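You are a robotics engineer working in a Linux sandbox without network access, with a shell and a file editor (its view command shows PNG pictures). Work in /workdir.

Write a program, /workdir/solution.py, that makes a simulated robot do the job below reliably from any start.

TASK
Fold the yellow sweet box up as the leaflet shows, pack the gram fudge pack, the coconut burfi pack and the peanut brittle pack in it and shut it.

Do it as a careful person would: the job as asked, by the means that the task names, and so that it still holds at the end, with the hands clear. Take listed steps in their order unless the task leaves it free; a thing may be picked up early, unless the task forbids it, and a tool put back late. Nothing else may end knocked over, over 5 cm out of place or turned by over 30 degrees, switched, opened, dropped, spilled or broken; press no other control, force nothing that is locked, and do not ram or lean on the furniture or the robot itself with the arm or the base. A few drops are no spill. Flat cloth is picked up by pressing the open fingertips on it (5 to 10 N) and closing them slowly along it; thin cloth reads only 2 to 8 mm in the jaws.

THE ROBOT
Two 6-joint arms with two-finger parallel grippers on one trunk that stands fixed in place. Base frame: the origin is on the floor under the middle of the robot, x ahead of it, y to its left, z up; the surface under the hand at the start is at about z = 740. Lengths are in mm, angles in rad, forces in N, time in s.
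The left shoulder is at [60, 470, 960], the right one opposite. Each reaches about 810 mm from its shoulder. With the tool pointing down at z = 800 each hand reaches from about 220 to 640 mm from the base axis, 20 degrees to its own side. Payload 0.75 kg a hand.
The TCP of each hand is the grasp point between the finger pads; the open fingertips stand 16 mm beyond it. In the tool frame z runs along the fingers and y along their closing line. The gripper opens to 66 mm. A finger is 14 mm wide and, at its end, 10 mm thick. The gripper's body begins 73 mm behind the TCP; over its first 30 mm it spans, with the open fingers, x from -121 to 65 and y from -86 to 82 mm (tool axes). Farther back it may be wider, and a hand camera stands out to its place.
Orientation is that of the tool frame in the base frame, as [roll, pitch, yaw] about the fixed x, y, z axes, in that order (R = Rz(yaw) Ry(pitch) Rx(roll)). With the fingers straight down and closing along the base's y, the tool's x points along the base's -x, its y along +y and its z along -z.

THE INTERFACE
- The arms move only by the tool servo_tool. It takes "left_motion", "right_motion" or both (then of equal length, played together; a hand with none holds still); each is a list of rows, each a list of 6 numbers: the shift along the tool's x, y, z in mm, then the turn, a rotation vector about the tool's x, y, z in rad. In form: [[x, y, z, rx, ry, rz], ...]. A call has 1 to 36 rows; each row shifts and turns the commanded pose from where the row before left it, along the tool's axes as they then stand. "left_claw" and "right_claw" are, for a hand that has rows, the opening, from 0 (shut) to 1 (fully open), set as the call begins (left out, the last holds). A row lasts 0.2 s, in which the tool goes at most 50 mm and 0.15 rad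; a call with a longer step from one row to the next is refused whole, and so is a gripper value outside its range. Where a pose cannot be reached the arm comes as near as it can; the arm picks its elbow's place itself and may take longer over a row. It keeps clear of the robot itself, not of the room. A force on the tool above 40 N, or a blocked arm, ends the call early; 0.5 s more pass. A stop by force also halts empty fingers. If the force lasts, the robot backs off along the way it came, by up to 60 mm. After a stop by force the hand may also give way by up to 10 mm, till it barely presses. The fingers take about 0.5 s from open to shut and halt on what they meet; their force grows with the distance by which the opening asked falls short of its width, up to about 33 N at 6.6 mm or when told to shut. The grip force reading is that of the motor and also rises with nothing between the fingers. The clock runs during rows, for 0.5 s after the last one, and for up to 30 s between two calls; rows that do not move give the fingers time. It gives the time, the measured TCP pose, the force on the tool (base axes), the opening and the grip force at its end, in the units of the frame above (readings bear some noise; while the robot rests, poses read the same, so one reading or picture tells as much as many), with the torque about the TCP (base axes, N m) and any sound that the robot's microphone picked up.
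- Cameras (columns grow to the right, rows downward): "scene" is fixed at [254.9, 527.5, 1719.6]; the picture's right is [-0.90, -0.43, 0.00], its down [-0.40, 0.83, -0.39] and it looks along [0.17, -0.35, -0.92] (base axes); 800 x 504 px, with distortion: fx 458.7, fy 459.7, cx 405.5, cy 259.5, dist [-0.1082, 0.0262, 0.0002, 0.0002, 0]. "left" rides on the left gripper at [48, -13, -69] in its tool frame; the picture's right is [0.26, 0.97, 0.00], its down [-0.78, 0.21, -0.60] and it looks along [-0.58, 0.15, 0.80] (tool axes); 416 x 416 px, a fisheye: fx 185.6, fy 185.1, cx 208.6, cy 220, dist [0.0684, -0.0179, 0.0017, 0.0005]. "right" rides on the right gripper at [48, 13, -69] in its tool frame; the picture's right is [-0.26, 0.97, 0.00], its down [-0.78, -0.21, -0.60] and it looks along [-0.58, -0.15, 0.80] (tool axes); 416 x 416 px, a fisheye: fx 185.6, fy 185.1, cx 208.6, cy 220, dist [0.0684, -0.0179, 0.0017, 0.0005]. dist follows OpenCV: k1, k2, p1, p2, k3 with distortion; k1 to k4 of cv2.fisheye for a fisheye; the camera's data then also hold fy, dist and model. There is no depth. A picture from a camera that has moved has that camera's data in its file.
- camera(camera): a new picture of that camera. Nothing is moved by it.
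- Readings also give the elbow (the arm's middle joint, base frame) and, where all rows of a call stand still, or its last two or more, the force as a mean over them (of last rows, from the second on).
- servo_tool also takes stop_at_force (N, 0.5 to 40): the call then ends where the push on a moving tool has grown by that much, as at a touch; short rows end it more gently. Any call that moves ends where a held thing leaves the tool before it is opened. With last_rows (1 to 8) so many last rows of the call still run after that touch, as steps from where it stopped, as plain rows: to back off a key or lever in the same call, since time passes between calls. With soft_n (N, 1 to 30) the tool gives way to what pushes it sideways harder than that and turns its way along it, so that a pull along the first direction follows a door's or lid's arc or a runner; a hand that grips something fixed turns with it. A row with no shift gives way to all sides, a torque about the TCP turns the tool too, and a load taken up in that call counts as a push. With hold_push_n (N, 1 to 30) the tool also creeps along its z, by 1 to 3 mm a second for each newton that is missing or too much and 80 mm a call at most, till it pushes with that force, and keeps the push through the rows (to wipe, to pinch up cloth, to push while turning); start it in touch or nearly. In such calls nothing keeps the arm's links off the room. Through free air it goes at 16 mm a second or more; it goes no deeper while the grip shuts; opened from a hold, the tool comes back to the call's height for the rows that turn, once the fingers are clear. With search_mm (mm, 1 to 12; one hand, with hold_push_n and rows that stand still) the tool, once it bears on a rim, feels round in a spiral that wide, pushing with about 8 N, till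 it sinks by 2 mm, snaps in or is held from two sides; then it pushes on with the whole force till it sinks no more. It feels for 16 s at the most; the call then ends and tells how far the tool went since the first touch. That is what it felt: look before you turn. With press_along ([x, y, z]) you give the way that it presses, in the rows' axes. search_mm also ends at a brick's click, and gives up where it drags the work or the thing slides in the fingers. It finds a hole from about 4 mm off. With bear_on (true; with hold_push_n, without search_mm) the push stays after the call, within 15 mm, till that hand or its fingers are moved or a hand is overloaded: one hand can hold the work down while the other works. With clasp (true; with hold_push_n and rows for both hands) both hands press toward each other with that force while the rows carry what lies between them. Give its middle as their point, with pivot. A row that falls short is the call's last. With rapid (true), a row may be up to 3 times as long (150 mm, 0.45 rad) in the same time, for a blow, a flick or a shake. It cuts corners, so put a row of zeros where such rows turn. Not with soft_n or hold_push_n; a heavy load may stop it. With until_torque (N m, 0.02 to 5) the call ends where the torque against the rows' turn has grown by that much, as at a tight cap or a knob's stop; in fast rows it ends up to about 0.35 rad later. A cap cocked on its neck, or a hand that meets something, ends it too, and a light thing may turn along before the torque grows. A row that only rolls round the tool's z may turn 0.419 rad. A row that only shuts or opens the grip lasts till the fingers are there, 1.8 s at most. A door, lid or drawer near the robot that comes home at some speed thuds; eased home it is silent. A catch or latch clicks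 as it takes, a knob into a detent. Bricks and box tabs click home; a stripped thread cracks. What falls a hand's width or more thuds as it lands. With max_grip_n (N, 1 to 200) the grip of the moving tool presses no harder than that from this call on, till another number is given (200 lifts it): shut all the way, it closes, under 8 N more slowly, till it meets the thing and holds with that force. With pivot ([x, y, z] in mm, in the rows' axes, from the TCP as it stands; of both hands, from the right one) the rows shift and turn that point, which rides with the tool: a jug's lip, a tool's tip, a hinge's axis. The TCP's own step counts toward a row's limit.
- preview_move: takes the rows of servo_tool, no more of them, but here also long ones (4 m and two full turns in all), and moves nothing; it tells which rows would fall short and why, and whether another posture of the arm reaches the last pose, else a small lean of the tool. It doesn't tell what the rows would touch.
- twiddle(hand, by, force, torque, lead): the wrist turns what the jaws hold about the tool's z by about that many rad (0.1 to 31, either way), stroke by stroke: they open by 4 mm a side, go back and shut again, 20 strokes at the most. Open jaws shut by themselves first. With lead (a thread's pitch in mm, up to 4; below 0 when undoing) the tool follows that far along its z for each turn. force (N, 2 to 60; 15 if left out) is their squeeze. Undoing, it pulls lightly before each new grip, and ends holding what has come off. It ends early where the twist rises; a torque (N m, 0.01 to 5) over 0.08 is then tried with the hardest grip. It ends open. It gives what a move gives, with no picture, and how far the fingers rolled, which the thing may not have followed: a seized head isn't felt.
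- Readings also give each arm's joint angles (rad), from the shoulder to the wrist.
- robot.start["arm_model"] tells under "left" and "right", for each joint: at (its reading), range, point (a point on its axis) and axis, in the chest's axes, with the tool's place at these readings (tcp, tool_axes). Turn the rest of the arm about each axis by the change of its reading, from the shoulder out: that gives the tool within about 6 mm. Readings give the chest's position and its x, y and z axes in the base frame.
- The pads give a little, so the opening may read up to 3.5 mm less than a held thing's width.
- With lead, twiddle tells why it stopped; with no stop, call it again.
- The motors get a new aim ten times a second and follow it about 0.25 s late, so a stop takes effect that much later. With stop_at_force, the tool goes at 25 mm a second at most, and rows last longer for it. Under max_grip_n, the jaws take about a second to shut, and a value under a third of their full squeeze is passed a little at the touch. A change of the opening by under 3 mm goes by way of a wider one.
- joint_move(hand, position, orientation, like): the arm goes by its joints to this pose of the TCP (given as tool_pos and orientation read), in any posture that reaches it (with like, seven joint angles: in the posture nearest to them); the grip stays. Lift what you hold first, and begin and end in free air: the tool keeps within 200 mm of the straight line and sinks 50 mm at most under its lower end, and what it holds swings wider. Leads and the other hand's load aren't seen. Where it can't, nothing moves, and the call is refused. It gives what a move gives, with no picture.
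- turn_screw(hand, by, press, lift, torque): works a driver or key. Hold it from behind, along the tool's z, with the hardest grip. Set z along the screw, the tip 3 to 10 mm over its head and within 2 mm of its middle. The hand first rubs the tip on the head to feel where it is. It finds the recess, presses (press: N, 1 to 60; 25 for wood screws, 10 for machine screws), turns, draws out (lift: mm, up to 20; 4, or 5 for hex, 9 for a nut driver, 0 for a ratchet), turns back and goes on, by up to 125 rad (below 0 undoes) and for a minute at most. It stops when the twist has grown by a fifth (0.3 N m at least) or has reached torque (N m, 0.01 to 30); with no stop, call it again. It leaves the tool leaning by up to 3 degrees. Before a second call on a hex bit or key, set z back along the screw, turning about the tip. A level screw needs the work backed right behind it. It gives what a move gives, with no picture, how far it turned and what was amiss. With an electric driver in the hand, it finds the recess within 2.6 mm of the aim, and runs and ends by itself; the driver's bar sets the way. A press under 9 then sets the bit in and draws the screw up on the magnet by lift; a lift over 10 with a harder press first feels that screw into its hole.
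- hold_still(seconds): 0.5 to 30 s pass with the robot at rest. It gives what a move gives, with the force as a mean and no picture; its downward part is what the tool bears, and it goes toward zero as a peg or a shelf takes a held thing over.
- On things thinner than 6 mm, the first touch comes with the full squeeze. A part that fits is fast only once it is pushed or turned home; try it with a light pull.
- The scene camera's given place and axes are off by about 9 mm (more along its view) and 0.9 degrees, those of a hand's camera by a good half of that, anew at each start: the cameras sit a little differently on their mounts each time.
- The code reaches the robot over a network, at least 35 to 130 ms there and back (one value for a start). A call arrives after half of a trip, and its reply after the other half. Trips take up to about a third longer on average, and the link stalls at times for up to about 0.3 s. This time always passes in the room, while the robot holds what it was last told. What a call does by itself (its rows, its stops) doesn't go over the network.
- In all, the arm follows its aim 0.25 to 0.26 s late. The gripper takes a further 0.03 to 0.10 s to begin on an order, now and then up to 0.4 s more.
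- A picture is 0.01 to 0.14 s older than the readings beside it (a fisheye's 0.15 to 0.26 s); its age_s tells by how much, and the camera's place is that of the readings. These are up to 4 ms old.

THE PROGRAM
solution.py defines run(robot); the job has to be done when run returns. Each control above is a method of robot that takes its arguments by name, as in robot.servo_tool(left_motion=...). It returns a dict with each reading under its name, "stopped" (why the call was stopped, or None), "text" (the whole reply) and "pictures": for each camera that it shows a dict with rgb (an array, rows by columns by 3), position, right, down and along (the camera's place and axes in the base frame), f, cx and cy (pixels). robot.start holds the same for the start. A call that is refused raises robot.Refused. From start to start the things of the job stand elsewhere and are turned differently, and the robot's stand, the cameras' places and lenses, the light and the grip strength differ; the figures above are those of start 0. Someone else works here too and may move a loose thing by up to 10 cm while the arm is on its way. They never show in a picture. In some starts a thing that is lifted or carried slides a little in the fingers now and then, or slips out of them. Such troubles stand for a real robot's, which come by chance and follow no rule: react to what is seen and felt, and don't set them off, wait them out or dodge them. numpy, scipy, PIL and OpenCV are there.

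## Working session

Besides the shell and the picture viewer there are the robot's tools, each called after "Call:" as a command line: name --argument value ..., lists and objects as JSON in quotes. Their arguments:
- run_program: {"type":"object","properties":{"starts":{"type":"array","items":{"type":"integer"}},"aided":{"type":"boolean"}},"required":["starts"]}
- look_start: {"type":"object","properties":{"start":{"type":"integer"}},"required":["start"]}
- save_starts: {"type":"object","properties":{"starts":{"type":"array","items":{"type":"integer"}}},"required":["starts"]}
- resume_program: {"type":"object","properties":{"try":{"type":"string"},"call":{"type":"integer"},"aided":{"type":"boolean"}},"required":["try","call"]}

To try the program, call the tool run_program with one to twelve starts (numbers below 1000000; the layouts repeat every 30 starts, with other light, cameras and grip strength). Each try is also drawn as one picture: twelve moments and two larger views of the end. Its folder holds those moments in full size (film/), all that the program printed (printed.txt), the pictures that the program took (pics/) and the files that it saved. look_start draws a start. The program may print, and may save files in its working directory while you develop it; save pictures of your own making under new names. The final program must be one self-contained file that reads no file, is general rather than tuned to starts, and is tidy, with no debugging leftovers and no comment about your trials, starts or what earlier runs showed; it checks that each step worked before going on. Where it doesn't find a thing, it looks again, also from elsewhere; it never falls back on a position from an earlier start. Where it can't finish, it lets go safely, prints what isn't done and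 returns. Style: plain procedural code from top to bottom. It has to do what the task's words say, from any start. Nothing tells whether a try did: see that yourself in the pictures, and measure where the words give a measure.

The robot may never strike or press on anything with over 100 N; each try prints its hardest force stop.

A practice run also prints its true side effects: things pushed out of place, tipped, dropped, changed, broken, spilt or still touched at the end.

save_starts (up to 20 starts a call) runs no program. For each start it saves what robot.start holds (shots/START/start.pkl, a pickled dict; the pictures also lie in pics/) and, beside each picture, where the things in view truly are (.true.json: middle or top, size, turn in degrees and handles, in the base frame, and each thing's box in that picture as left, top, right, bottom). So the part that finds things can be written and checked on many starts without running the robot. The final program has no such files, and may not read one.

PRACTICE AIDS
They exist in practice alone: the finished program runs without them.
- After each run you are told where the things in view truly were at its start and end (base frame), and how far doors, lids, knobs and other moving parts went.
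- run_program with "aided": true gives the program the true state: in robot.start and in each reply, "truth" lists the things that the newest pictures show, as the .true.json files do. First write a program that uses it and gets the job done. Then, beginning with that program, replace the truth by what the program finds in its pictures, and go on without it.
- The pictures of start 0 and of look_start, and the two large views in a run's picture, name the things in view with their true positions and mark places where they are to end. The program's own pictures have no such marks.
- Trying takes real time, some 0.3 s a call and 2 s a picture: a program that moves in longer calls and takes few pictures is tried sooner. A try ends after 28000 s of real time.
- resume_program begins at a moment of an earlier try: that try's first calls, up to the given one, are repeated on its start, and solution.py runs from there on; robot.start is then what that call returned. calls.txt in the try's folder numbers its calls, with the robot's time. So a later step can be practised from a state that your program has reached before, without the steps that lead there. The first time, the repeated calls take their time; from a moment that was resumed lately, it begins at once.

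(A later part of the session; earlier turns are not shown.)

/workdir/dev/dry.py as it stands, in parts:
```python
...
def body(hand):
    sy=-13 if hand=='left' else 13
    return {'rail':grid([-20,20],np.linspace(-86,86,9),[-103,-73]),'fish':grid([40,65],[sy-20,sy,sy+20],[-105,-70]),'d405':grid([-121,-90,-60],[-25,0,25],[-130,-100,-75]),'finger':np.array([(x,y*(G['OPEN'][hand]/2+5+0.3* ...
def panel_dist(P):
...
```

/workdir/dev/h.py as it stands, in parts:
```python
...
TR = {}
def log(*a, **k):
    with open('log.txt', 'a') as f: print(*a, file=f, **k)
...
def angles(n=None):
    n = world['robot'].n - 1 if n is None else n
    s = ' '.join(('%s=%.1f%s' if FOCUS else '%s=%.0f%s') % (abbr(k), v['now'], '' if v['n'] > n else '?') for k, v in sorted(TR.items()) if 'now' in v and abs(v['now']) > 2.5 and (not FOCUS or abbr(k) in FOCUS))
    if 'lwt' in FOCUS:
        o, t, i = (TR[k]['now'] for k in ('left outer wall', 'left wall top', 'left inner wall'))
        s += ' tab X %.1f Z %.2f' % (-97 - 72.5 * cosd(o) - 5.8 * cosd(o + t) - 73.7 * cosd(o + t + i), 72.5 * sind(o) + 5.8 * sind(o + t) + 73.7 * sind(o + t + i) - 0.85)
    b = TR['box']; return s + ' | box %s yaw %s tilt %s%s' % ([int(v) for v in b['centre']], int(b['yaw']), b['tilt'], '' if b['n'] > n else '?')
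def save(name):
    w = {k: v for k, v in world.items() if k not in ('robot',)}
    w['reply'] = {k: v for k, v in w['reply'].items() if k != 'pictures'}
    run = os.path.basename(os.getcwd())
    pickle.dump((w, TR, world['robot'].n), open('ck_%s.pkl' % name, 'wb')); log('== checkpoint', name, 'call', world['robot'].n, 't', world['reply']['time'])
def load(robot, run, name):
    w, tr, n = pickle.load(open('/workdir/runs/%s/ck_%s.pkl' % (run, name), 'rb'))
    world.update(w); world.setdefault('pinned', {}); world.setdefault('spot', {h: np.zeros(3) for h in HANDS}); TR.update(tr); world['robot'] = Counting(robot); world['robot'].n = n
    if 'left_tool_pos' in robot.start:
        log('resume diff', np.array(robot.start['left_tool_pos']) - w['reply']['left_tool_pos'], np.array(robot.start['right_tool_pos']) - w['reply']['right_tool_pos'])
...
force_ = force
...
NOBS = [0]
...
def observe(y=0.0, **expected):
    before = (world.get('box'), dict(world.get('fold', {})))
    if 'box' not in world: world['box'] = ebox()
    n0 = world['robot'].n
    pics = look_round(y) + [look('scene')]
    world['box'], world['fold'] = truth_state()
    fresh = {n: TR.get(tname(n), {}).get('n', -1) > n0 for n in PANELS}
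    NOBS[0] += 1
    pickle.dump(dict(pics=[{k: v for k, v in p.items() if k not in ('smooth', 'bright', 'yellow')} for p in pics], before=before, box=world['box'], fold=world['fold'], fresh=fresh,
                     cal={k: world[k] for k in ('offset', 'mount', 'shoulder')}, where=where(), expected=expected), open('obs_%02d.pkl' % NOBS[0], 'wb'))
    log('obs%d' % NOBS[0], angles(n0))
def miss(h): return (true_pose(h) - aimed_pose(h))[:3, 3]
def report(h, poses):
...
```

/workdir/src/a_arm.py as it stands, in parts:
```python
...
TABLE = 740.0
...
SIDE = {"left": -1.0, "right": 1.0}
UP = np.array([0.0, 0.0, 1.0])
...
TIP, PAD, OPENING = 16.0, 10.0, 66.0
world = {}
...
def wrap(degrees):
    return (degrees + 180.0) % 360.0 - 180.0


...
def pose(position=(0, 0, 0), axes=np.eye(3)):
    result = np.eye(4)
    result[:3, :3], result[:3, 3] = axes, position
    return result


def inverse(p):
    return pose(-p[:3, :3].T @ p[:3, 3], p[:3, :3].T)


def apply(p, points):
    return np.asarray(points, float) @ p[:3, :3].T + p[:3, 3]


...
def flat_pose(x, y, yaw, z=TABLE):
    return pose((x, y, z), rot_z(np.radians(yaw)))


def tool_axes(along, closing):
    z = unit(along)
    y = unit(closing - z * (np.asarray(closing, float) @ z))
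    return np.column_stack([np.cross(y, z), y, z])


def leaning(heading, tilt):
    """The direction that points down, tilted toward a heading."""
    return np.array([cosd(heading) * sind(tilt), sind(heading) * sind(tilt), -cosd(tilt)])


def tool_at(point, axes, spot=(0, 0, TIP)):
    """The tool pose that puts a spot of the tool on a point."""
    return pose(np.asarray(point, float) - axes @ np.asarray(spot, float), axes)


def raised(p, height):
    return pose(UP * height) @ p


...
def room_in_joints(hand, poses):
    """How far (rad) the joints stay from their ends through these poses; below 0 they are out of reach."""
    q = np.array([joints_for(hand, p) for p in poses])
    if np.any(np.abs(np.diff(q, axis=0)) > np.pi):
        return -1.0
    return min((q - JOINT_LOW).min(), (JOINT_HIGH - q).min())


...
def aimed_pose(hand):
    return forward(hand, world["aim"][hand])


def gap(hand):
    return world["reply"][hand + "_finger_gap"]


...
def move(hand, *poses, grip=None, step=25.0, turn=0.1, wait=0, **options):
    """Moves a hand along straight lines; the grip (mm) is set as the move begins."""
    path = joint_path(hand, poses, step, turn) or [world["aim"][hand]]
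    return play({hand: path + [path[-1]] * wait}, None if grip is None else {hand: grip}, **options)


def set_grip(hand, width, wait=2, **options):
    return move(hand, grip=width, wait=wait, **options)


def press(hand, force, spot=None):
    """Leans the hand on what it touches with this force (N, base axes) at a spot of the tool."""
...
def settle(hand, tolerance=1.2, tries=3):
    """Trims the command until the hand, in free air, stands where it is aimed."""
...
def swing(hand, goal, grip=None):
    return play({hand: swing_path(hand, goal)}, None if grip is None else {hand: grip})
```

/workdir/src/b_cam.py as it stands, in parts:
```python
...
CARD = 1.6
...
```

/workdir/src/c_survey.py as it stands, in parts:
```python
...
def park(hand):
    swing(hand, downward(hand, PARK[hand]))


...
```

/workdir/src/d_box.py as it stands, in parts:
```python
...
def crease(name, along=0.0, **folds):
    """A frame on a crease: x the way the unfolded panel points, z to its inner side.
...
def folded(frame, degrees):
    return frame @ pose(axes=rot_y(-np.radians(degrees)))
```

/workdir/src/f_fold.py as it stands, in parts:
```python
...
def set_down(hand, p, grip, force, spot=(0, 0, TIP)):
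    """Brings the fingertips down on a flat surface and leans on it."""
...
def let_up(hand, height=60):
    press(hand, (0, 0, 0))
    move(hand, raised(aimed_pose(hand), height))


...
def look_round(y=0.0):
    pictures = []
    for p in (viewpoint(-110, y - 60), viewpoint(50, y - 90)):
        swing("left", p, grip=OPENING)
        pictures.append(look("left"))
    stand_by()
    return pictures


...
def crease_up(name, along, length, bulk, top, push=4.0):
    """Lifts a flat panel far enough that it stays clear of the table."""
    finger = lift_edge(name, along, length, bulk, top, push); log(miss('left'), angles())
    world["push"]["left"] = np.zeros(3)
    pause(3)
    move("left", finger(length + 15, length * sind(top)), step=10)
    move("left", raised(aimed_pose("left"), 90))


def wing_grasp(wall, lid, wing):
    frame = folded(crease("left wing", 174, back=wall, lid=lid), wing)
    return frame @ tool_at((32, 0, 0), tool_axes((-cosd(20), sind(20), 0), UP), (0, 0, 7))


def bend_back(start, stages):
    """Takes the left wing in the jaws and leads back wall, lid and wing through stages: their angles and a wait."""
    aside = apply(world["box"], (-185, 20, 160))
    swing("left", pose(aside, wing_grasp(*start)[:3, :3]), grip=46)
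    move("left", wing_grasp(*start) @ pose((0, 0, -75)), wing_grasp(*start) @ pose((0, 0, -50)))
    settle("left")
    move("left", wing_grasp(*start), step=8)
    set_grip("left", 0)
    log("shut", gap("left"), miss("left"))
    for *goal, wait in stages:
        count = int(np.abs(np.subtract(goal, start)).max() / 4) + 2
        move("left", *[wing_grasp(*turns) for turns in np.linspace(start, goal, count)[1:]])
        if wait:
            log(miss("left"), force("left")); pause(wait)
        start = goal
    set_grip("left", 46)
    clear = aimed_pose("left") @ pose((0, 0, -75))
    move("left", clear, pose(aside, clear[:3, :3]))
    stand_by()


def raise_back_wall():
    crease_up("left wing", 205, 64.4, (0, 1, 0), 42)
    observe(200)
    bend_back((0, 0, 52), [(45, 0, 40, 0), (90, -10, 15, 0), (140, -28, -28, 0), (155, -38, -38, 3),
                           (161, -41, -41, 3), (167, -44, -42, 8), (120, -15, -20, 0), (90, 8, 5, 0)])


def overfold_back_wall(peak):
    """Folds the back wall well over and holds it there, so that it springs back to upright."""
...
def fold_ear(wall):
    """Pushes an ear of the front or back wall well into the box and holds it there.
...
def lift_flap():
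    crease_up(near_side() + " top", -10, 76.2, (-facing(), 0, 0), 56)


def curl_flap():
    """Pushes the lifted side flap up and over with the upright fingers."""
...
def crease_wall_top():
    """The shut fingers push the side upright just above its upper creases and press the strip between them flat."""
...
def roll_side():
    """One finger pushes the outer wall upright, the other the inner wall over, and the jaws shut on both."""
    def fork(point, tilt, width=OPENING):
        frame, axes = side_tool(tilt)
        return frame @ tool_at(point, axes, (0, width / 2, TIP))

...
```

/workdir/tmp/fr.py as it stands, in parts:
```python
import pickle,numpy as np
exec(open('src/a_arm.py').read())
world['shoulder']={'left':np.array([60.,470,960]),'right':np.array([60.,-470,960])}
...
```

```bash
cd /workdir
python3 - <<'E'
s=open('src/f_fold.py').read()
i=s.index('    world["push"]["left"] = np.zeros(3)\n    move("left", fork((CARD / 2, 0, 38), -2, 14)')
s=s[:i]+'''    world["push"]["left"] = np.zeros(3)
    move("left", fork((CARD / 2, 0, 38), -2, 14), grip=14, step=3)
    move("left", fork((CARD / 2, 0, 38), -2, 7), grip=0, wait=12, max_grip_n=10); log(miss("left"), gap("left"), angles())
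    for force, height in ((10, 37), (16, 34), (20, 27), (20, 18)):
        press("left", -force * UP)
        move("left", fork((CARD / 2, 0, height), -2, 7), step=3); log(miss("left"), force_("left"), gap("left"), angles())
    press("left", (0, 0, 0))
    set_grip("left", 36, max_grip_n=200)
    move("left", aimed_pose("left") @ pose((0, 0, -100)))


def carry_box(x, y, yaw, turn, lift=0.0):
    """Takes the box by its front wall to a new place; it turns the way that is nearest to turn (degrees)."""
    here = world["box"]
    now = yaw_of(here)
    turn += wrap(yaw - now - turn)
    boxes = [flat_pose(np.interp(t, (0, 0.3, 1), (here[0, 3], x, x)),
                       np.interp(t, (0, 0.1, 0.5, 1), (here[1, 3], here[1, 3] + lift, here[1, 3] + lift, y)),
                       now + t * turn, TABLE + lift) for t in np.linspace(0, 1, 31)]
    wall = inverse(here) @ folded(crease("front"), world["fold"]["front"])
    grasps = [wall @ tool_at((45, 0, 0), tool_axes((-1, 0, 0), (0, 0, s))) for s in (1, -1)]
    grasp = max(grasps, key=lambda g: room_in_joints("left", [box @ g for box in boxes]))
    swing("left", raised(here @ grasp, 110), grip=40)
    move("left", raised(here @ grasp, 45))
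    settle("left")
    move("left", here @ grasp, step=10)
    set_grip("left", 0); log(gap("left"), miss("left"), angles())
    world["box"] = flat_pose(x, y, yaw)
    move("left", *[box @ grasp for box in boxes], world["box"] @ grasp, step=12); log(gap("left"), miss("left"), angles())
    settle("left")
    set_grip("left", 40)
    move("left", raised(aimed_pose("left"), 110))


def wall_hold(box, hand="right"):
    """The pose in which the open fingertips lie on the top of the side wall that faces the hand."""
    side = SIDE[hand] * np.sign(box[0, 1])
    heading = yaw_of(box) + 90 + 90 * side
    return tool_at(apply(box, (88 * side, 0, 73)), tool_axes(leaning(heading, 55), leaning(heading + 90, 90)), (7, 0, TIP))


def hold_wall(hand="right"):
    set_down(hand, wall_hold(world["box"], hand), OPENING, 15, (7, 0, TIP))
'''
open('src/f_fold.py','w').write(s)
s=open('src/a_arm.py').read()
s=s.replace('''def tool_axes(along''','''def yaw_of(p):
    return np.degrees(np.arctan2(p[1, 0], p[0, 0]))


def tool_axes(along''')
open('src/a_arm.py','w').write(s)
s=open('dev/h.py').read()
s=s.replace("""    if 'lwt' in FOCUS:
        o, t, i = (TR[k]['now'] for k in ('left outer wall', 'left wall top', 'left inner wall'))""","""    if 'lwt' in FOCUS or 'rwt' in FOCUS:
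        o, t, i = (TR[('left' if 'lwt' in FOCUS else 'right') + k]['now'] for k in (' outer wall', ' wall top', ' inner wall'))""")
open('dev/h.py','w').write(s)
E
cat > dev/e22.py <<'E'
def run(robot):
    load(robot, '052_start0', 'side')
    let_up('right', 40); park('right'); observe()
    carry_box(420, 250, 82, -180, 20); observe()
    hold_wall(); observe()
    save('turned')
    FOCUS[:] = 'bw fw rbe rfe riw rwt row'.split()
    fold_ear('back'); observe(right_back_ear=88)
    fold_ear('front'); observe(right_front_ear=88)
    save('ears2')
    lift_flap(); observe(right_inner=32)
    curl_flap(); observe(right_outer=45, right_inner=37)
    crease_wall_top(); observe(right_outer=52, right_top=35, right_inner=37)
    save('top2')
    roll_side(); observe(right_outer=90, right_top=90, right_inner=90)
    save('side2')
E
./b dev/e22.py && python3 dev/dry.py
```

```text
left carry_box:1010:284 room 0.54 {'rail/lid': 1, 'd405/right wing': 3, 'motor/lid': 4, 'motor/tuck': 1, 'rail/right wing': 0, 'fish/lid': 1, 'fish/right wing': 0}
right hold_wall:1024>set_down:686:284 room 0.15 {'rail/left wing': 5}
right hold_wall:1024>set_down:688:284 room 0.14 {'rail/left wing': 5}
left fold_ear:879:284 room 0.13 {'d405/right wing': 12}
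left fold_ear:880:284 room 0.18 {'d405/right wing': 4, 'rail/right front ear': 11, 'rail/right wing': 6}
left fold_ear:882:284 room 0.42 {'rail/right front ear': 10}
left fold_ear:880:284 room 0.35 {'rail/right wing': 5, 'rail/right front ear': 5}
left fold_ear:882:284 room 0.47 {'rail/right front ear': 8}
left roll_side:981:284 room 0.67 {'rail/right inner': 12}
left roll_side:981:284 room 0.65 {'rail/right inner': 8, 'fish/right inner': 5}
left roll_side:981:284 room 0.65 {'rail/right inner': 10, 'fish/right inner': 2}
left roll_side:983:284 room 0.67 {'rail/right inner': 8, 'fish/right inner': 9}
left roll_side:984:284 room 0.67 {'rail/right inner': 11, 'fish/right inner': 5}
left roll_side:987:284 room 0.67 {'rail/right inner': 11, 'fish/right inner': 5}
left roll_side:987:284 room 0.66 {'rail/right inner': 9, 'fish/right inner': 5}
left roll_side:987:284 room 0.64 {'rail/right inner': 5, 'fish/right inner': 6}
left roll_side:987:284 room 0.62 {'rail/right inner': 0, 'fish/right inner': 11}
left roll_side:989>set_grip:288:284 room 0.62 {'rail/right inner': 0}
left roll_side:990:284 room 0.68 {'fish/right inner': 9}
dry ok
```

```bash
cd /workdir; sed -i "s/'d405':grid(\[-121,-90,-60\]/'d405':grid([-121,-105,-90,-75,-60,-40]/" dev/dry.py; sed -i 's/(88 \* side, 0, 73)/(88 * side, -14, 73)/' src/f_fold.py; ./b dev/e22.py && python3 dev/dry.py | grep -v "right inner"
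```

```text
left carry_box:1010:284 room 0.54 {'rail/lid': 1, 'd405/right wing': 3, 'motor/lid': 4, 'motor/tuck': 1, 'rail/right wing': 0, 'fish/lid': 1, 'fish/right wing': 0}
right hold_wall:1024>set_down:686:284 room 0.12 {'rail/left wing': 9}
right hold_wall:1024>set_down:688:284 room 0.11 {'rail/left wing': 8}
left fold_ear:879:284 room 0.13 {'d405/right wing': 12}
left fold_ear:880:284 room 0.18 {'d405/right wing': 4, 'rail/right front ear': 11, 'rail/right wing': 6}
left fold_ear:882:284 room 0.42 {'rail/right front ear': 10}
left fold_ear:880:284 room 0.35 {'rail/right wing': 5, 'rail/right front ear': 5}
left fold_ear:882:284 room 0.47 {'rail/right front ear': 8}
dry ok
```

Call:
resume_program --try "052_start0" --call 396 --aided true

```text
start 0: the program crashed; ended at 828 s after 96 calls; force stops 0; side effects: sweet box left inner is still touched; picture: runs/054_start0/film.png
truly, at the start (base frame, mm): yellow sweet box middle [347.0, 310.0, 741.0], turned -107.0 degrees; gram fudge pack middle [419.0, -28.0, 753.0], turned -109.0 degrees; yellow sweet box inside top [351.0, 309.0, 742.0], turned -107.0 degrees; coconut burfi pack middle [489.0, -54.0, 753.0], turned -114.0 degrees; peanut brittle pack middle [559.0, -81.0, 753.0], turned -110.0 degrees; yellow sweet box back wall middle [440.0, 282.0, 741.0], turned to -0.0 degrees (shut 90.0, open 0.0); yellow sweet box front wall middle [254.0, 338.0, 741.0], turned to 0.0 degrees (shut 90.0, open 0.0); yellow sweet box left outer wall middle [385.0, 438.0, 741.0], turned to -0.0 degrees (shut 90.0, open 0.0); yellow sweet box left back ear middle [474.0, 399.0, 741.0], turned to 0.0 degrees (shut 90.0, open 0.0); yellow sweet box left front ear middle [290.0, 454.0, 741.0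], turned to -0.0 degrees (shut 90.0, open 0.0); yellow sweet box left wall top middle [397.0, 476.0, 741.0], turned to 0.0 degrees (shut 90.0, open 0.0); yellow sweet box right outer wall middle [309.0, 182.0, 741.0], turned to 0.0 degrees (shut 90.0, open 0.0); yellow sweet box right back ear middle [404.0, 166.0, 741.0], turned to 0.0 degrees (shut 90.0, open 0.0); yellow sweet box right front ear middle [220.0, 221.0, 741.0], turned to -0.0 degrees (shut 90.0, open 0.0); yellow sweet box left inner wall middle [408.0, 512.0, 741.0], turned to 0.0 degrees (shut 90.0, open 0.0); yellow sweet box lid middle [532.0, 255.0, 741.0], turned to -0.0 degrees (shut 90.0, open 0.0)
truly, at the end (base frame, mm): yellow sweet box middle [400.0, 200.0, 843.0], turned 6.0 degrees; gram fudge pack middle [419.0, -28.0, 753.0], turned -109.0 degrees; yellow sweet box inside top [396.0, 198.0, 843.0], turned 6.0 degrees; coconut burfi pack middle [489.0, -54.0, 753.0], turned -114.0 degrees; peanut brittle pack middle [559.0, -81.0, 753.0], turned -110.0 degrees; yellow sweet box left wall top middle [393.0, 126.0, 749.0], turned to 91.2 degrees (shut 90.0, open 0.0); yellow sweet box left front ear middle [430.0, 161.0, 746.0], turned to 89.5 degrees (shut 90.0, open 0.0); yellow sweet box left inner wall middle [393.0, 162.0, 752.0], turned to 88.4 degrees (shut 90.0, open 0.0); yellow sweet box left outer wall middle [393.0, 162.0, 746.0], turned to 89.6 degrees (shut 90.0, open 0.0); yellow sweet box left back ear middle [356.0, 162.0, 752.0], turned to 89.5 degrees (shut 90.0, open 0.0); yellow sweet box front wall middle [464.0, 163.0, 838.0], turned to 84.9 degrees (shut 90.0, open 0.0); yellow sweet box back wall middle [336.0, 164.0, 848.0], turned to 84.6 degrees (shut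 90.0, open 0.0); yellow sweet box lid middle [321.0, 69.0, 850.0], turned to -4.3 degrees (shut 90.0, open 0.0); yellow sweet box left lid wing middle [289.0, 73.0, 753.0], turned to -66.4 degrees (shut 90.0, open 0.0); yellow sweet box right outer wall middle [410.0, 187.0, 973.0], turned to 21.3 degrees (shut 90.0, open 0.0); yellow sweet box right front ear middle [482.0, 166.0, 957.0], turned to -19.4 degrees (shut 90.0, open 0.0)
truly, parts that move: yellow sweet box back wall turns from 90 (shut) to 0 (open) degrees: -0 at the start, -0 to 86.6 on the way, 84.6 at the end; yellow sweet box front wall turns from 90 (shut) to 0 (open) degrees: 0 at the start, 0 to 90 on the way, 84.9 at the end; yellow sweet box left outer wall turns from 90 (shut) to 0 (open) degrees: -0 at the start, -0 to 89.7 on the way, 89.6 at the end; yellow sweet box left back ear turns from 90 (shut) to 0 (open) degrees: 0 at the start, 0 to 89.6 on the way, 89.5 at the end; yellow sweet box left front ear turns from 90 (shut) to 0 (open) degrees: -0 at the start, -0 to 89.5 on the way, 89.5 at the end; yellow sweet box left wall top turns from 90 (shut) to 0 (open) degrees: 0 at the start, 0 to 95.7 on the way, 91.2 at the end; yellow sweet box right outer wall turns from 90 (shut) to 0 (open) degrees: 0 at the start, -3 to 42.6 on the way, 21.3 at the end; yellow sweet box right back ear turns from 90 (shut) to 0 (open) degrees: 0 at the start, -37.1 to 0 on the way, -37 at the end
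Traceback (most recent call last):
  File "solution.py", line 1137, in run
    curl_flap(); observe(right_outer=45, right_inner=37)
    ~~~~~~~~~^^
  File "solution.py", line 907, in curl_flap
    swing("left", finger(*edge + (15, 60)), grip=0)
    ~~~~~^^^^^^^^^^^^^^^^^^^^^^^^^^^^^^^^^^^^^^^^^^
  File "solution.py", line 329, in swing
    return play({hand: swing_path(hand, goal)}, None if grip is None else {hand: grip})
                       ~~~~~~~~~~^^^^^^^^^^^^
  File "solution.py", line 321, in swing_path
    raise Trouble(f"the {hand} arm cannot reach where it is needed")
<run_path>.Trouble: the left arm cannot reach where it is needed
```

```bash
cd /workdir; ./lastlog 190
```

```text
## /workdir/runs/054_start0
resume diff [-0.5  0.3 -0.3] [-0.1  0.1  0. ]
obs1 bw=87 fw=90 lbe=90? lfe=90? liw=98 llw=-9 low=90 lwt=82 rbe=-37 rfe=-18 | box [460, 317, 741] yaw -90 tilt 0
2.1 [ 1.1  0.5 -2. ] bw=87 fw=90 lbe=90? lfe=90? liw=98 llw=-9 low=90? lwt=82 rbe=-37 rfe=-18 | box [461, 317, 741] yaw -90 tilt 0
2.1 [ 2.1 -0.5  1.8] bw=87 fw=90 lbe=90? lfe=90? liw=98 llw=-9 low=90? lwt=82 rbe=-37 rfe=-18 | box [422, 248, 742] yaw 82 tilt 0
obs2 bw=87 fw=90 lbe=90 lfe=90? liw=98 llw=-9 low=90 lwt=82 rbe=-37 rfe=-18 | box [421, 249, 741] yaw 82 tilt 0
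obs3 bw=87 fw=90 lbe=90 lfe=90? liw=85 llw=-9 low=90 lwt=96 rbe=-37? rfe=-18 | box [418, 248, 748] yaw 83 tilt 4
== checkpoint turned call 442 t 705.7
[-0.2 -1.1  1.2] bw=85.8 fw=89.9 rbe=-37.1 rfe=-18.5 row=-3.0 tab X -248.8 Z -8.94 | box [403, 218, 828] yaw 90 tilt 64
obs4 bw=85.1 fw=88.2 rbe=-37.1 rfe=-19.5 row=20.0 tab X -239.0 Z 53.38 | box [397, 210, 831] yaw 92 tilt 67
[-1.3 -2.3 -0.9] bw=85.1 fw=88.2 rbe=-37.0 rfe=-19.5 row=20.0 tab X -239.0 Z 53.38 | box [397, 211, 830] yaw 93 tilt 67
obs5 bw=84.8 fw=87.5 rbe=-37.0 rfe=-19.5 row=20.9 tab X -238.1 Z 55.61 | box [397, 208, 834] yaw 92 tilt 74
== checkpoint ears2 call 473 t 798.8
[ -7.3 -17.8  -4.5] bw=84.9 fw=87.5 rbe=-37.0 rfe=-19.5 row=20.9 tab X -238.1 Z 55.61 | box [397, 208, 834] yaw 92 tilt 74
obs6 bw=84.6 fw=84.9 rbe=-37.0 rfe=-19.4 row=21.3 tab X -237.8 Z 56.46 | box [401, 200, 843] yaw 6 tilt 90
    swing("left", finger(*edge + (15, 60)), grip=0)
    ~~~~~^^^^^^^^^^^^^^^^^^^^^^^^^^^^^^^^^^^^^^^^^^
  File "solution.py", line 329, in swing
    return play({hand: swing_path(hand, goal)}, None if grip is None else {hand: grip})
                       ~~~~~~~~~~^^^^^^^^^^^^
  File "solution.py", line 321, in swing_path
    raise Trouble(f"the {hand} arm cannot reach where it is needed")
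<run_path>.Trouble: the left arm cannot reach where it is needed
```

```bash
cd /workdir
python3 - <<'E'
s=open('src/f_fold.py').read()
i=s.index('def wall_hold(')
s=s[:i]+'''def corner_hold(box):
    """The pose in which the right hand's open fingertips lie across the front corner, one on each wall."""
    s = np.sign(box[0, 1])
    heading = 90 + 55 * s
    return box @ tool_at((69 * s, -26, 72.5), tool_axes(leaning(heading, 55), leaning(heading + 90, 90)), (7, 0, TIP))


def hold_corner():
    set_down("right", corner_hold(world["box"]), OPENING, 14, (7, 0, TIP))
'''
open('src/f_fold.py','w').write(s)
s=open('dev/e22.py').read()
s=s.replace("420, 250, 82","370, 240, 65").replace("hold_wall(); observe()","hold_corner(); observe(); log(miss('right'), force('right'))")
open('dev/e22.py','w').write(s)
s=open('dev/h.py').read()
s=s.replace("    log('obs%d' % NOBS[0], angles(n0))","    log('obs%d' % NOBS[0], angles(n0))\n    if TR['box']['tilt'] > 12: raise SystemExit")
open('dev/h.py','w').write(s)
E
./b dev/e22.py && python3 dev/dry.py | grep -v "right inner"
```

```text
left carry_box:1010:284 room 0.55 {'rail/lid': 2, 'd405/right wing': 0, 'rail/right wing': 0, 'motor/tuck': 1, 'fish/lid': 0, 'fish/right wing': 0}
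left look_round:753>swing:329 room 0.69 {'fish/other': 12, 'finger/other': 13, 'rail/other': 18}
left look_round:755>stand_by:747>swing:329 room 0.72 {'fish/other': 12, 'finger/other': 30}
left fold_ear:879:284 room 0.16 {'d405/right wing': 12}
left fold_ear:880:284 room 0.20 {'d405/right wing': 4, 'rail/right front ear': 11, 'rail/right wing': 6}
left fold_ear:882:284 room 0.33 {'rail/right front ear': 10}
left look_round:753>swing:329 room 0.69 {'fish/other': 12, 'finger/other': 13, 'rail/other': 18}
left look_round:755>stand_by:747>swing:329 room 0.72 {'fish/other': 12, 'finger/other': 30}
left fold_ear:880:284 room 0.29 {'rail/right wing': 5, 'rail/right front ear': 5}
left fold_ear:882:284 room 0.45 {'rail/right front ear': 8}
left look_round:753>swing:329 room 0.69 {'fish/other': 12, 'finger/other': 13, 'rail/other': 18}
left look_round:755>stand_by:747>swing:329 room 0.72 {'fish/other': 12, 'finger/other': 30}
left look_round:753>swing:329 room 0.69 {'fish/other': 12, 'finger/other': 13, 'rail/other': 18}
left look_round:755>stand_by:747>swing:329 room 0.72 {'fish/other': 12, 'finger/other': 30}
left look_round:753>swing:329 room 0.69 {'fish/other': 12, 'finger/other': 13, 'rail/other': 18}
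left look_round:755>stand_by:747>swing:329 room 0.72 {'fish/other': 12, 'finger/other': 30}
left look_round:753>swing:329 room 0.69 {'fish/other': 12, 'finger/other': 13, 'rail/other': 18}
left look_round:755>stand_by:747>swing:329 room 0.72 {'fish/other': 12, 'finger/other': 30}
left look_round:753>swing:329 room 0.69 {'fish/other': 12, 'finger/other': 13, 'rail/other': 18}
left look_round:755>stand_by:747>swing:329 room 0.72 {'fish/other': 12, 'finger/other': 30}
dry ok
```

```bash
cd /workdir; sed -i 's/viewpoint(50, y - 90)/viewpoint(-15, y - 105)/' src/f_fold.py; ./b dev/e22.py && python3 dev/dry.py | grep -v "right inner" | grep other
```

```text
(no output)
```

Call:
resume_program --try "052_start0" --call 396 --aided true

```text
start 0: the program ran to its end; ended at 905 s after 143 calls; force stops 1, the hardest at 45 N; side effects: sweet box right inner is still touched; sweet box left roll is still touched; picture: runs/055_start0/film.png
truly, at the start (base frame, mm): yellow sweet box middle [347.0, 310.0, 741.0], turned -107.0 degrees; gram fudge pack middle [419.0, -28.0, 753.0], turned -109.0 degrees; yellow sweet box inside top [351.0, 309.0, 742.0], turned -107.0 degrees; coconut burfi pack middle [489.0, -54.0, 753.0], turned -114.0 degrees; peanut brittle pack middle [559.0, -81.0, 753.0], turned -110.0 degrees; yellow sweet box back wall middle [440.0, 282.0, 741.0], turned to -0.0 degrees (shut 90.0, open 0.0); yellow sweet box front wall middle [254.0, 338.0, 741.0], turned to 0.0 degrees (shut 90.0, open 0.0); yellow sweet box left outer wall middle [385.0, 438.0, 741.0], turned to -0.0 degrees (shut 90.0, open 0.0); yellow sweet box left back ear middle [474.0, 399.0, 741.0], turned to 0.0 degrees (shut 90.0, open 0.0);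 yellow sweet box left front ear middle [290.0, 454.0, 741.0], turned to -0.0 degrees (shut 90.0, open 0.0); yellow sweet box left wall top middle [397.0, 476.0, 741.0], turned to 0.0 degrees (shut 90.0, open 0.0); yellow sweet box right outer wall middle [309.0, 182.0, 741.0], turned to 0.0 degrees (shut 90.0, open 0.0); yellow sweet box right back ear middle [404.0, 166.0, 741.0], turned to 0.0 degrees (shut 90.0, open 0.0); yellow sweet box right front ear middle [220.0, 221.0, 741.0], turned to -0.0 degrees (shut 90.0, open 0.0); yellow sweet box left inner wall middle [408.0, 512.0, 741.0], turned to 0.0 degrees (shut 90.0, open 0.0); yellow sweet box lid middle [532.0, 255.0, 741.0], turned to -0.0 degrees (shut 90.0, open 0.0)
truly, at the end (base frame, mm): yellow sweet box middle [369.0, 220.0, 741.0], turned 63.0 degrees; gram fudge pack middle [419.0, -28.0, 753.0], turned -109.0 degrees; yellow sweet box inside top [365.0, 221.0, 742.0], turned 63.0 degrees; coconut burfi pack middle [489.0, -54.0, 753.0], turned -114.0 degrees; peanut brittle pack middle [559.0, -81.0, 753.0], turned -110.0 degrees; yellow sweet box right inner wall middle [404.0, 288.0, 813.0], turned to 19.7 degrees (shut 90.0, open 0.0); yellow sweet box left wall top middle [326.0, 135.0, 813.0], turned to 95.6 degrees (shut 90.0, open 0.0); yellow sweet box right wall top middle [421.0, 322.0, 812.0], turned to 86.1 degrees (shut 90.0, open 0.0); yellow sweet box left front ear middle [358.0, 119.0, 778.0], turned to 89.5 degrees (shut 90.0, open 0.0); yellow sweet box left inner wall middle [327.0, 138.0, 777.0], turned to 83.8 degrees (shut 90.0, open 0.0); yellow sweet box left outer wall middle [325.0, 133.0, 778.0], turned to 89.6 degrees (shut 90.0, open 0.0); yellow sweet box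 right front ear middle [443.0, 285.0, 778.0], turned to 93.6 degrees (shut 90.0, open 0.0); yellow sweet box right outer wall middle [418.0, 315.0, 776.0], turned to 73.3 degrees (shut 90.0, open 0.0); yellow sweet box right back ear middle [380.0, 321.0, 778.0], turned to 87.6 degrees (shut 90.0, open 0.0); yellow sweet box front wall middle [425.0, 191.0, 777.0], turned to 86.4 degrees (shut 90.0, open 0.0); yellow sweet box right lid wing middle [358.0, 354.0, 874.0], turned to 0.1 degrees (shut 90.0, open 0.0)
truly, parts that move: yellow sweet box back wall turns from 90 (shut) to 0 (open) degrees: -0 at the start, -0 to 86.6 on the way, 86.4 at the end; yellow sweet box front wall turns from 90 (shut) to 0 (open) degrees: 0 at the start, 0 to 89.7 on the way, 86.4 at the end; yellow sweet box left outer wall turns from 90 (shut) to 0 (open) degrees: -0 at the start, -0 to 90.3 on the way, 89.6 at the end; yellow sweet box left back ear turns from 90 (shut) to 0 (open) degrees: 0 at the start, 0 to 90.6 on the way, 89.5 at the end; yellow sweet box left front ear turns from 90 (shut) to 0 (open) degrees: -0 at the start, -0 to 89.5 on the way, 89.5 at the end; yellow sweet box left wall top turns from 90 (shut) to 0 (open) degrees: 0 at the start, 0 to 95.7 on the way, 95.6 at the end; yellow sweet box right outer wall turns from 90 (shut) to 0 (open) degrees: 0 at the start, -0.5 to 91.7 on the way, 73.3 at the end; yellow sweet box right back ear turns from 90 (shut) to 0 (open) degrees: 0 at the start, -40 to 148.8 on the way, 87.6 at the end
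```

```bash
cd /workdir; ./lastlog 190
```

```text
## /workdir/runs/055_start0
resume diff [-0.5  0.3 -0.3] [-0.1  0.1  0. ]
obs1 bw=87 fw=90 lbe=90? lfe=90? liw=98 llw=-9 low=90 lwt=82 rbe=-37 rfe=-18 | box [460, 316, 741] yaw -91 tilt 0
1.8 [-0.4 -2.1 -1.7] bw=87 fw=90 lbe=90? lfe=90? liw=98 llw=-9 low=90? lwt=82 rbe=-37 rfe=-18 | box [460, 316, 741] yaw -91 tilt 0
1.8 [ 1.2 -0.8 -0.6] bw=87 fw=90 lbe=90? lfe=90? liw=98 llw=-9 low=90? lwt=82 rbe=-37 rfe=-18 | box [371, 237, 742] yaw 65 tilt 0
obs2 bw=87 fw=90 lbe=90 lfe=90? liw=98 llw=-9 low=90 lwt=82 rbe=-37 rfe=-18 | box [370, 238, 741] yaw 65 tilt 0
obs3 bw=87 fw=90 lbe=90 lfe=90? liw=85 llw=-9 low=90 lwt=96 rbe=-37 rfe=-18 | box [370, 236, 748] yaw 65 tilt 4
[-3.7 -4.3  1.9] [ 3.7  6.5 25.3]
== checkpoint turned call 443 t 702.0
[ 2.3 -2.1  3.7] bw=86.6 fw=89.7 rbe=148.8 rfe=-19.8 tab X -249.0 Z -1.39 | box [369, 232, 745] yaw 65 tilt 3
obs4 bw=86.6 fw=89.7 rbe=88.6 rfe=-15.4 tab X -249.0 Z -2.19 | box [369, 232, 744] yaw 65 tilt 2
[ 0.  -2.6  1.6] bw=86.6 fw=86.5 rbe=88.6 rfe=165.0 tab X -249.0 Z -2.19 | box [370, 230, 744] yaw 64 tilt 1
obs5 bw=86.6 fw=86.5 rbe=88.5 rfe=98.6 tab X -249.0 Z -2.19 | box [370, 230, 743] yaw 64 tilt 1
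== checkpoint ears2 call 472 t 789.6
[ -5.2 -22.8   0.2] bw=86.6 fw=86.5 rbe=88.5 rfe=98.6 riw=53.1 row=8.6 rwt=13.1 tab X -193.4 Z 83.26 | box [370, 226, 741] yaw 63 tilt 0
obs6 bw=86.6 fw=86.5 rbe=88.5 rfe=98.6 riw=26.8? tab X -240.9 Z 32.63 | box [370, 226, 741] yaw 63 tilt 0
[-0.7 -0.9  0.5] bw=86.6? fw=86.5 rbe=88.7 rfe=98.5 riw=60.8 row=82.8 rwt=10.2 tab X -39.7 Z 109.41 | box [369, 225, 742] yaw 64 tilt 0
obs7 bw=86.6 fw=86.5 rbe=88.6 rfe=98.5 riw=33.5 row=44.9? tab X -165.4 Z 127.05 | box [369, 225, 743] yaw 64 tilt 1
[3.1 1.6 3.7] bw=86.6? fw=86.5 rbe=90.0 rfe=98.5 riw=33.5 row=90.3 tab X -54.0 Z 137.67 | box [369, 224, 743] yaw 64 tilt 1
25 [-2.2 -8.9  2.5] [11.7  0.2  0.3] bw=86.6? fw=86.4 rbe=118.0 rfe=118.5 riw=59.5 row=91.7 rwt=20.4 tab X -19.8 Z 87.76 | box [368, 223, 742] yaw 64 tilt 0
45 [-2.7 -8.7  1.4] [5.6 1.7 8. ] bw=86.6? fw=86.4 rbe=112.6 rfe=113.1 riw=55.8 row=91.4 rwt=33.2 tab X -18.2 Z 75.89 | box [368, 223, 741] yaw 64 tilt 0
70 [-3.1 -9.6  0.3] [ 0.8  2.8 12.6] bw=86.6? fw=86.4 rbe=111.3 rfe=111.8 riw=38.6 row=91.3 rwt=68.7 tab X -20.1 Z 50.11 | box [368, 223, 741] yaw 64 tilt 0
[-3.2 -9.8 -0.2] bw=86.6? fw=86.4 rbe=111.3 rfe=112.0 riw=31.5 row=91.4 rwt=73.4 tab X -18.9 Z 52.46 | box [368, 223, 741] yaw 64 tilt 0
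obs8 bw=86.4 fw=86.4 rbe=88.6 rfe=98.6 riw=34.1 row=81.3? rwt=40.9 tab X -37.4 Z 105.35 | box [368, 223, 742] yaw 64 tilt 1
== checkpoint top2 call 528 t 885.1
46 [ 8.5  9.1 15.7] bw=86.4 fw=86.4 rbe=102.2 rfe=102.2 riw=3.9 row=65.6 rwt=101.3 tab X -48.5 Z 78.27 | box [368, 220, 741] yaw 63 tilt 0
190 37.4 [  0.3 -11.1  26.6] 35.1 bw=86.4 fw=86.4 rbe=87.6 rfe=97.3 riw=20.8 row=73.8 rwt=85.3 tab X -38.1 Z 70.97 | box [368, 220, 741] yaw 63 tilt 0
202 36.3 [ -0.2 -12.2  28.4] 36.5 bw=86.4? fw=86.4 rbe=87.6 rfe=95.6 riw=19.7 row=73.5 rwt=86.2 tab X -38.5 Z 71.45 | box [369, 220, 741] yaw 63 tilt 0
214 34.2 [  0.9 -11.5  29.2] 31.1 bw=86.4? fw=86.4 rbe=87.6 rfe=94.8 riw=19.7 row=73.4 rwt=86.2 tab X -38.6 Z 71.55 | box [369, 220, 741] yaw 63 tilt 0
  STOP 539 stopped in row 2 (left hand): the force on the tool passed its limit at 45 N (the readings roll_side:981>move:284
```

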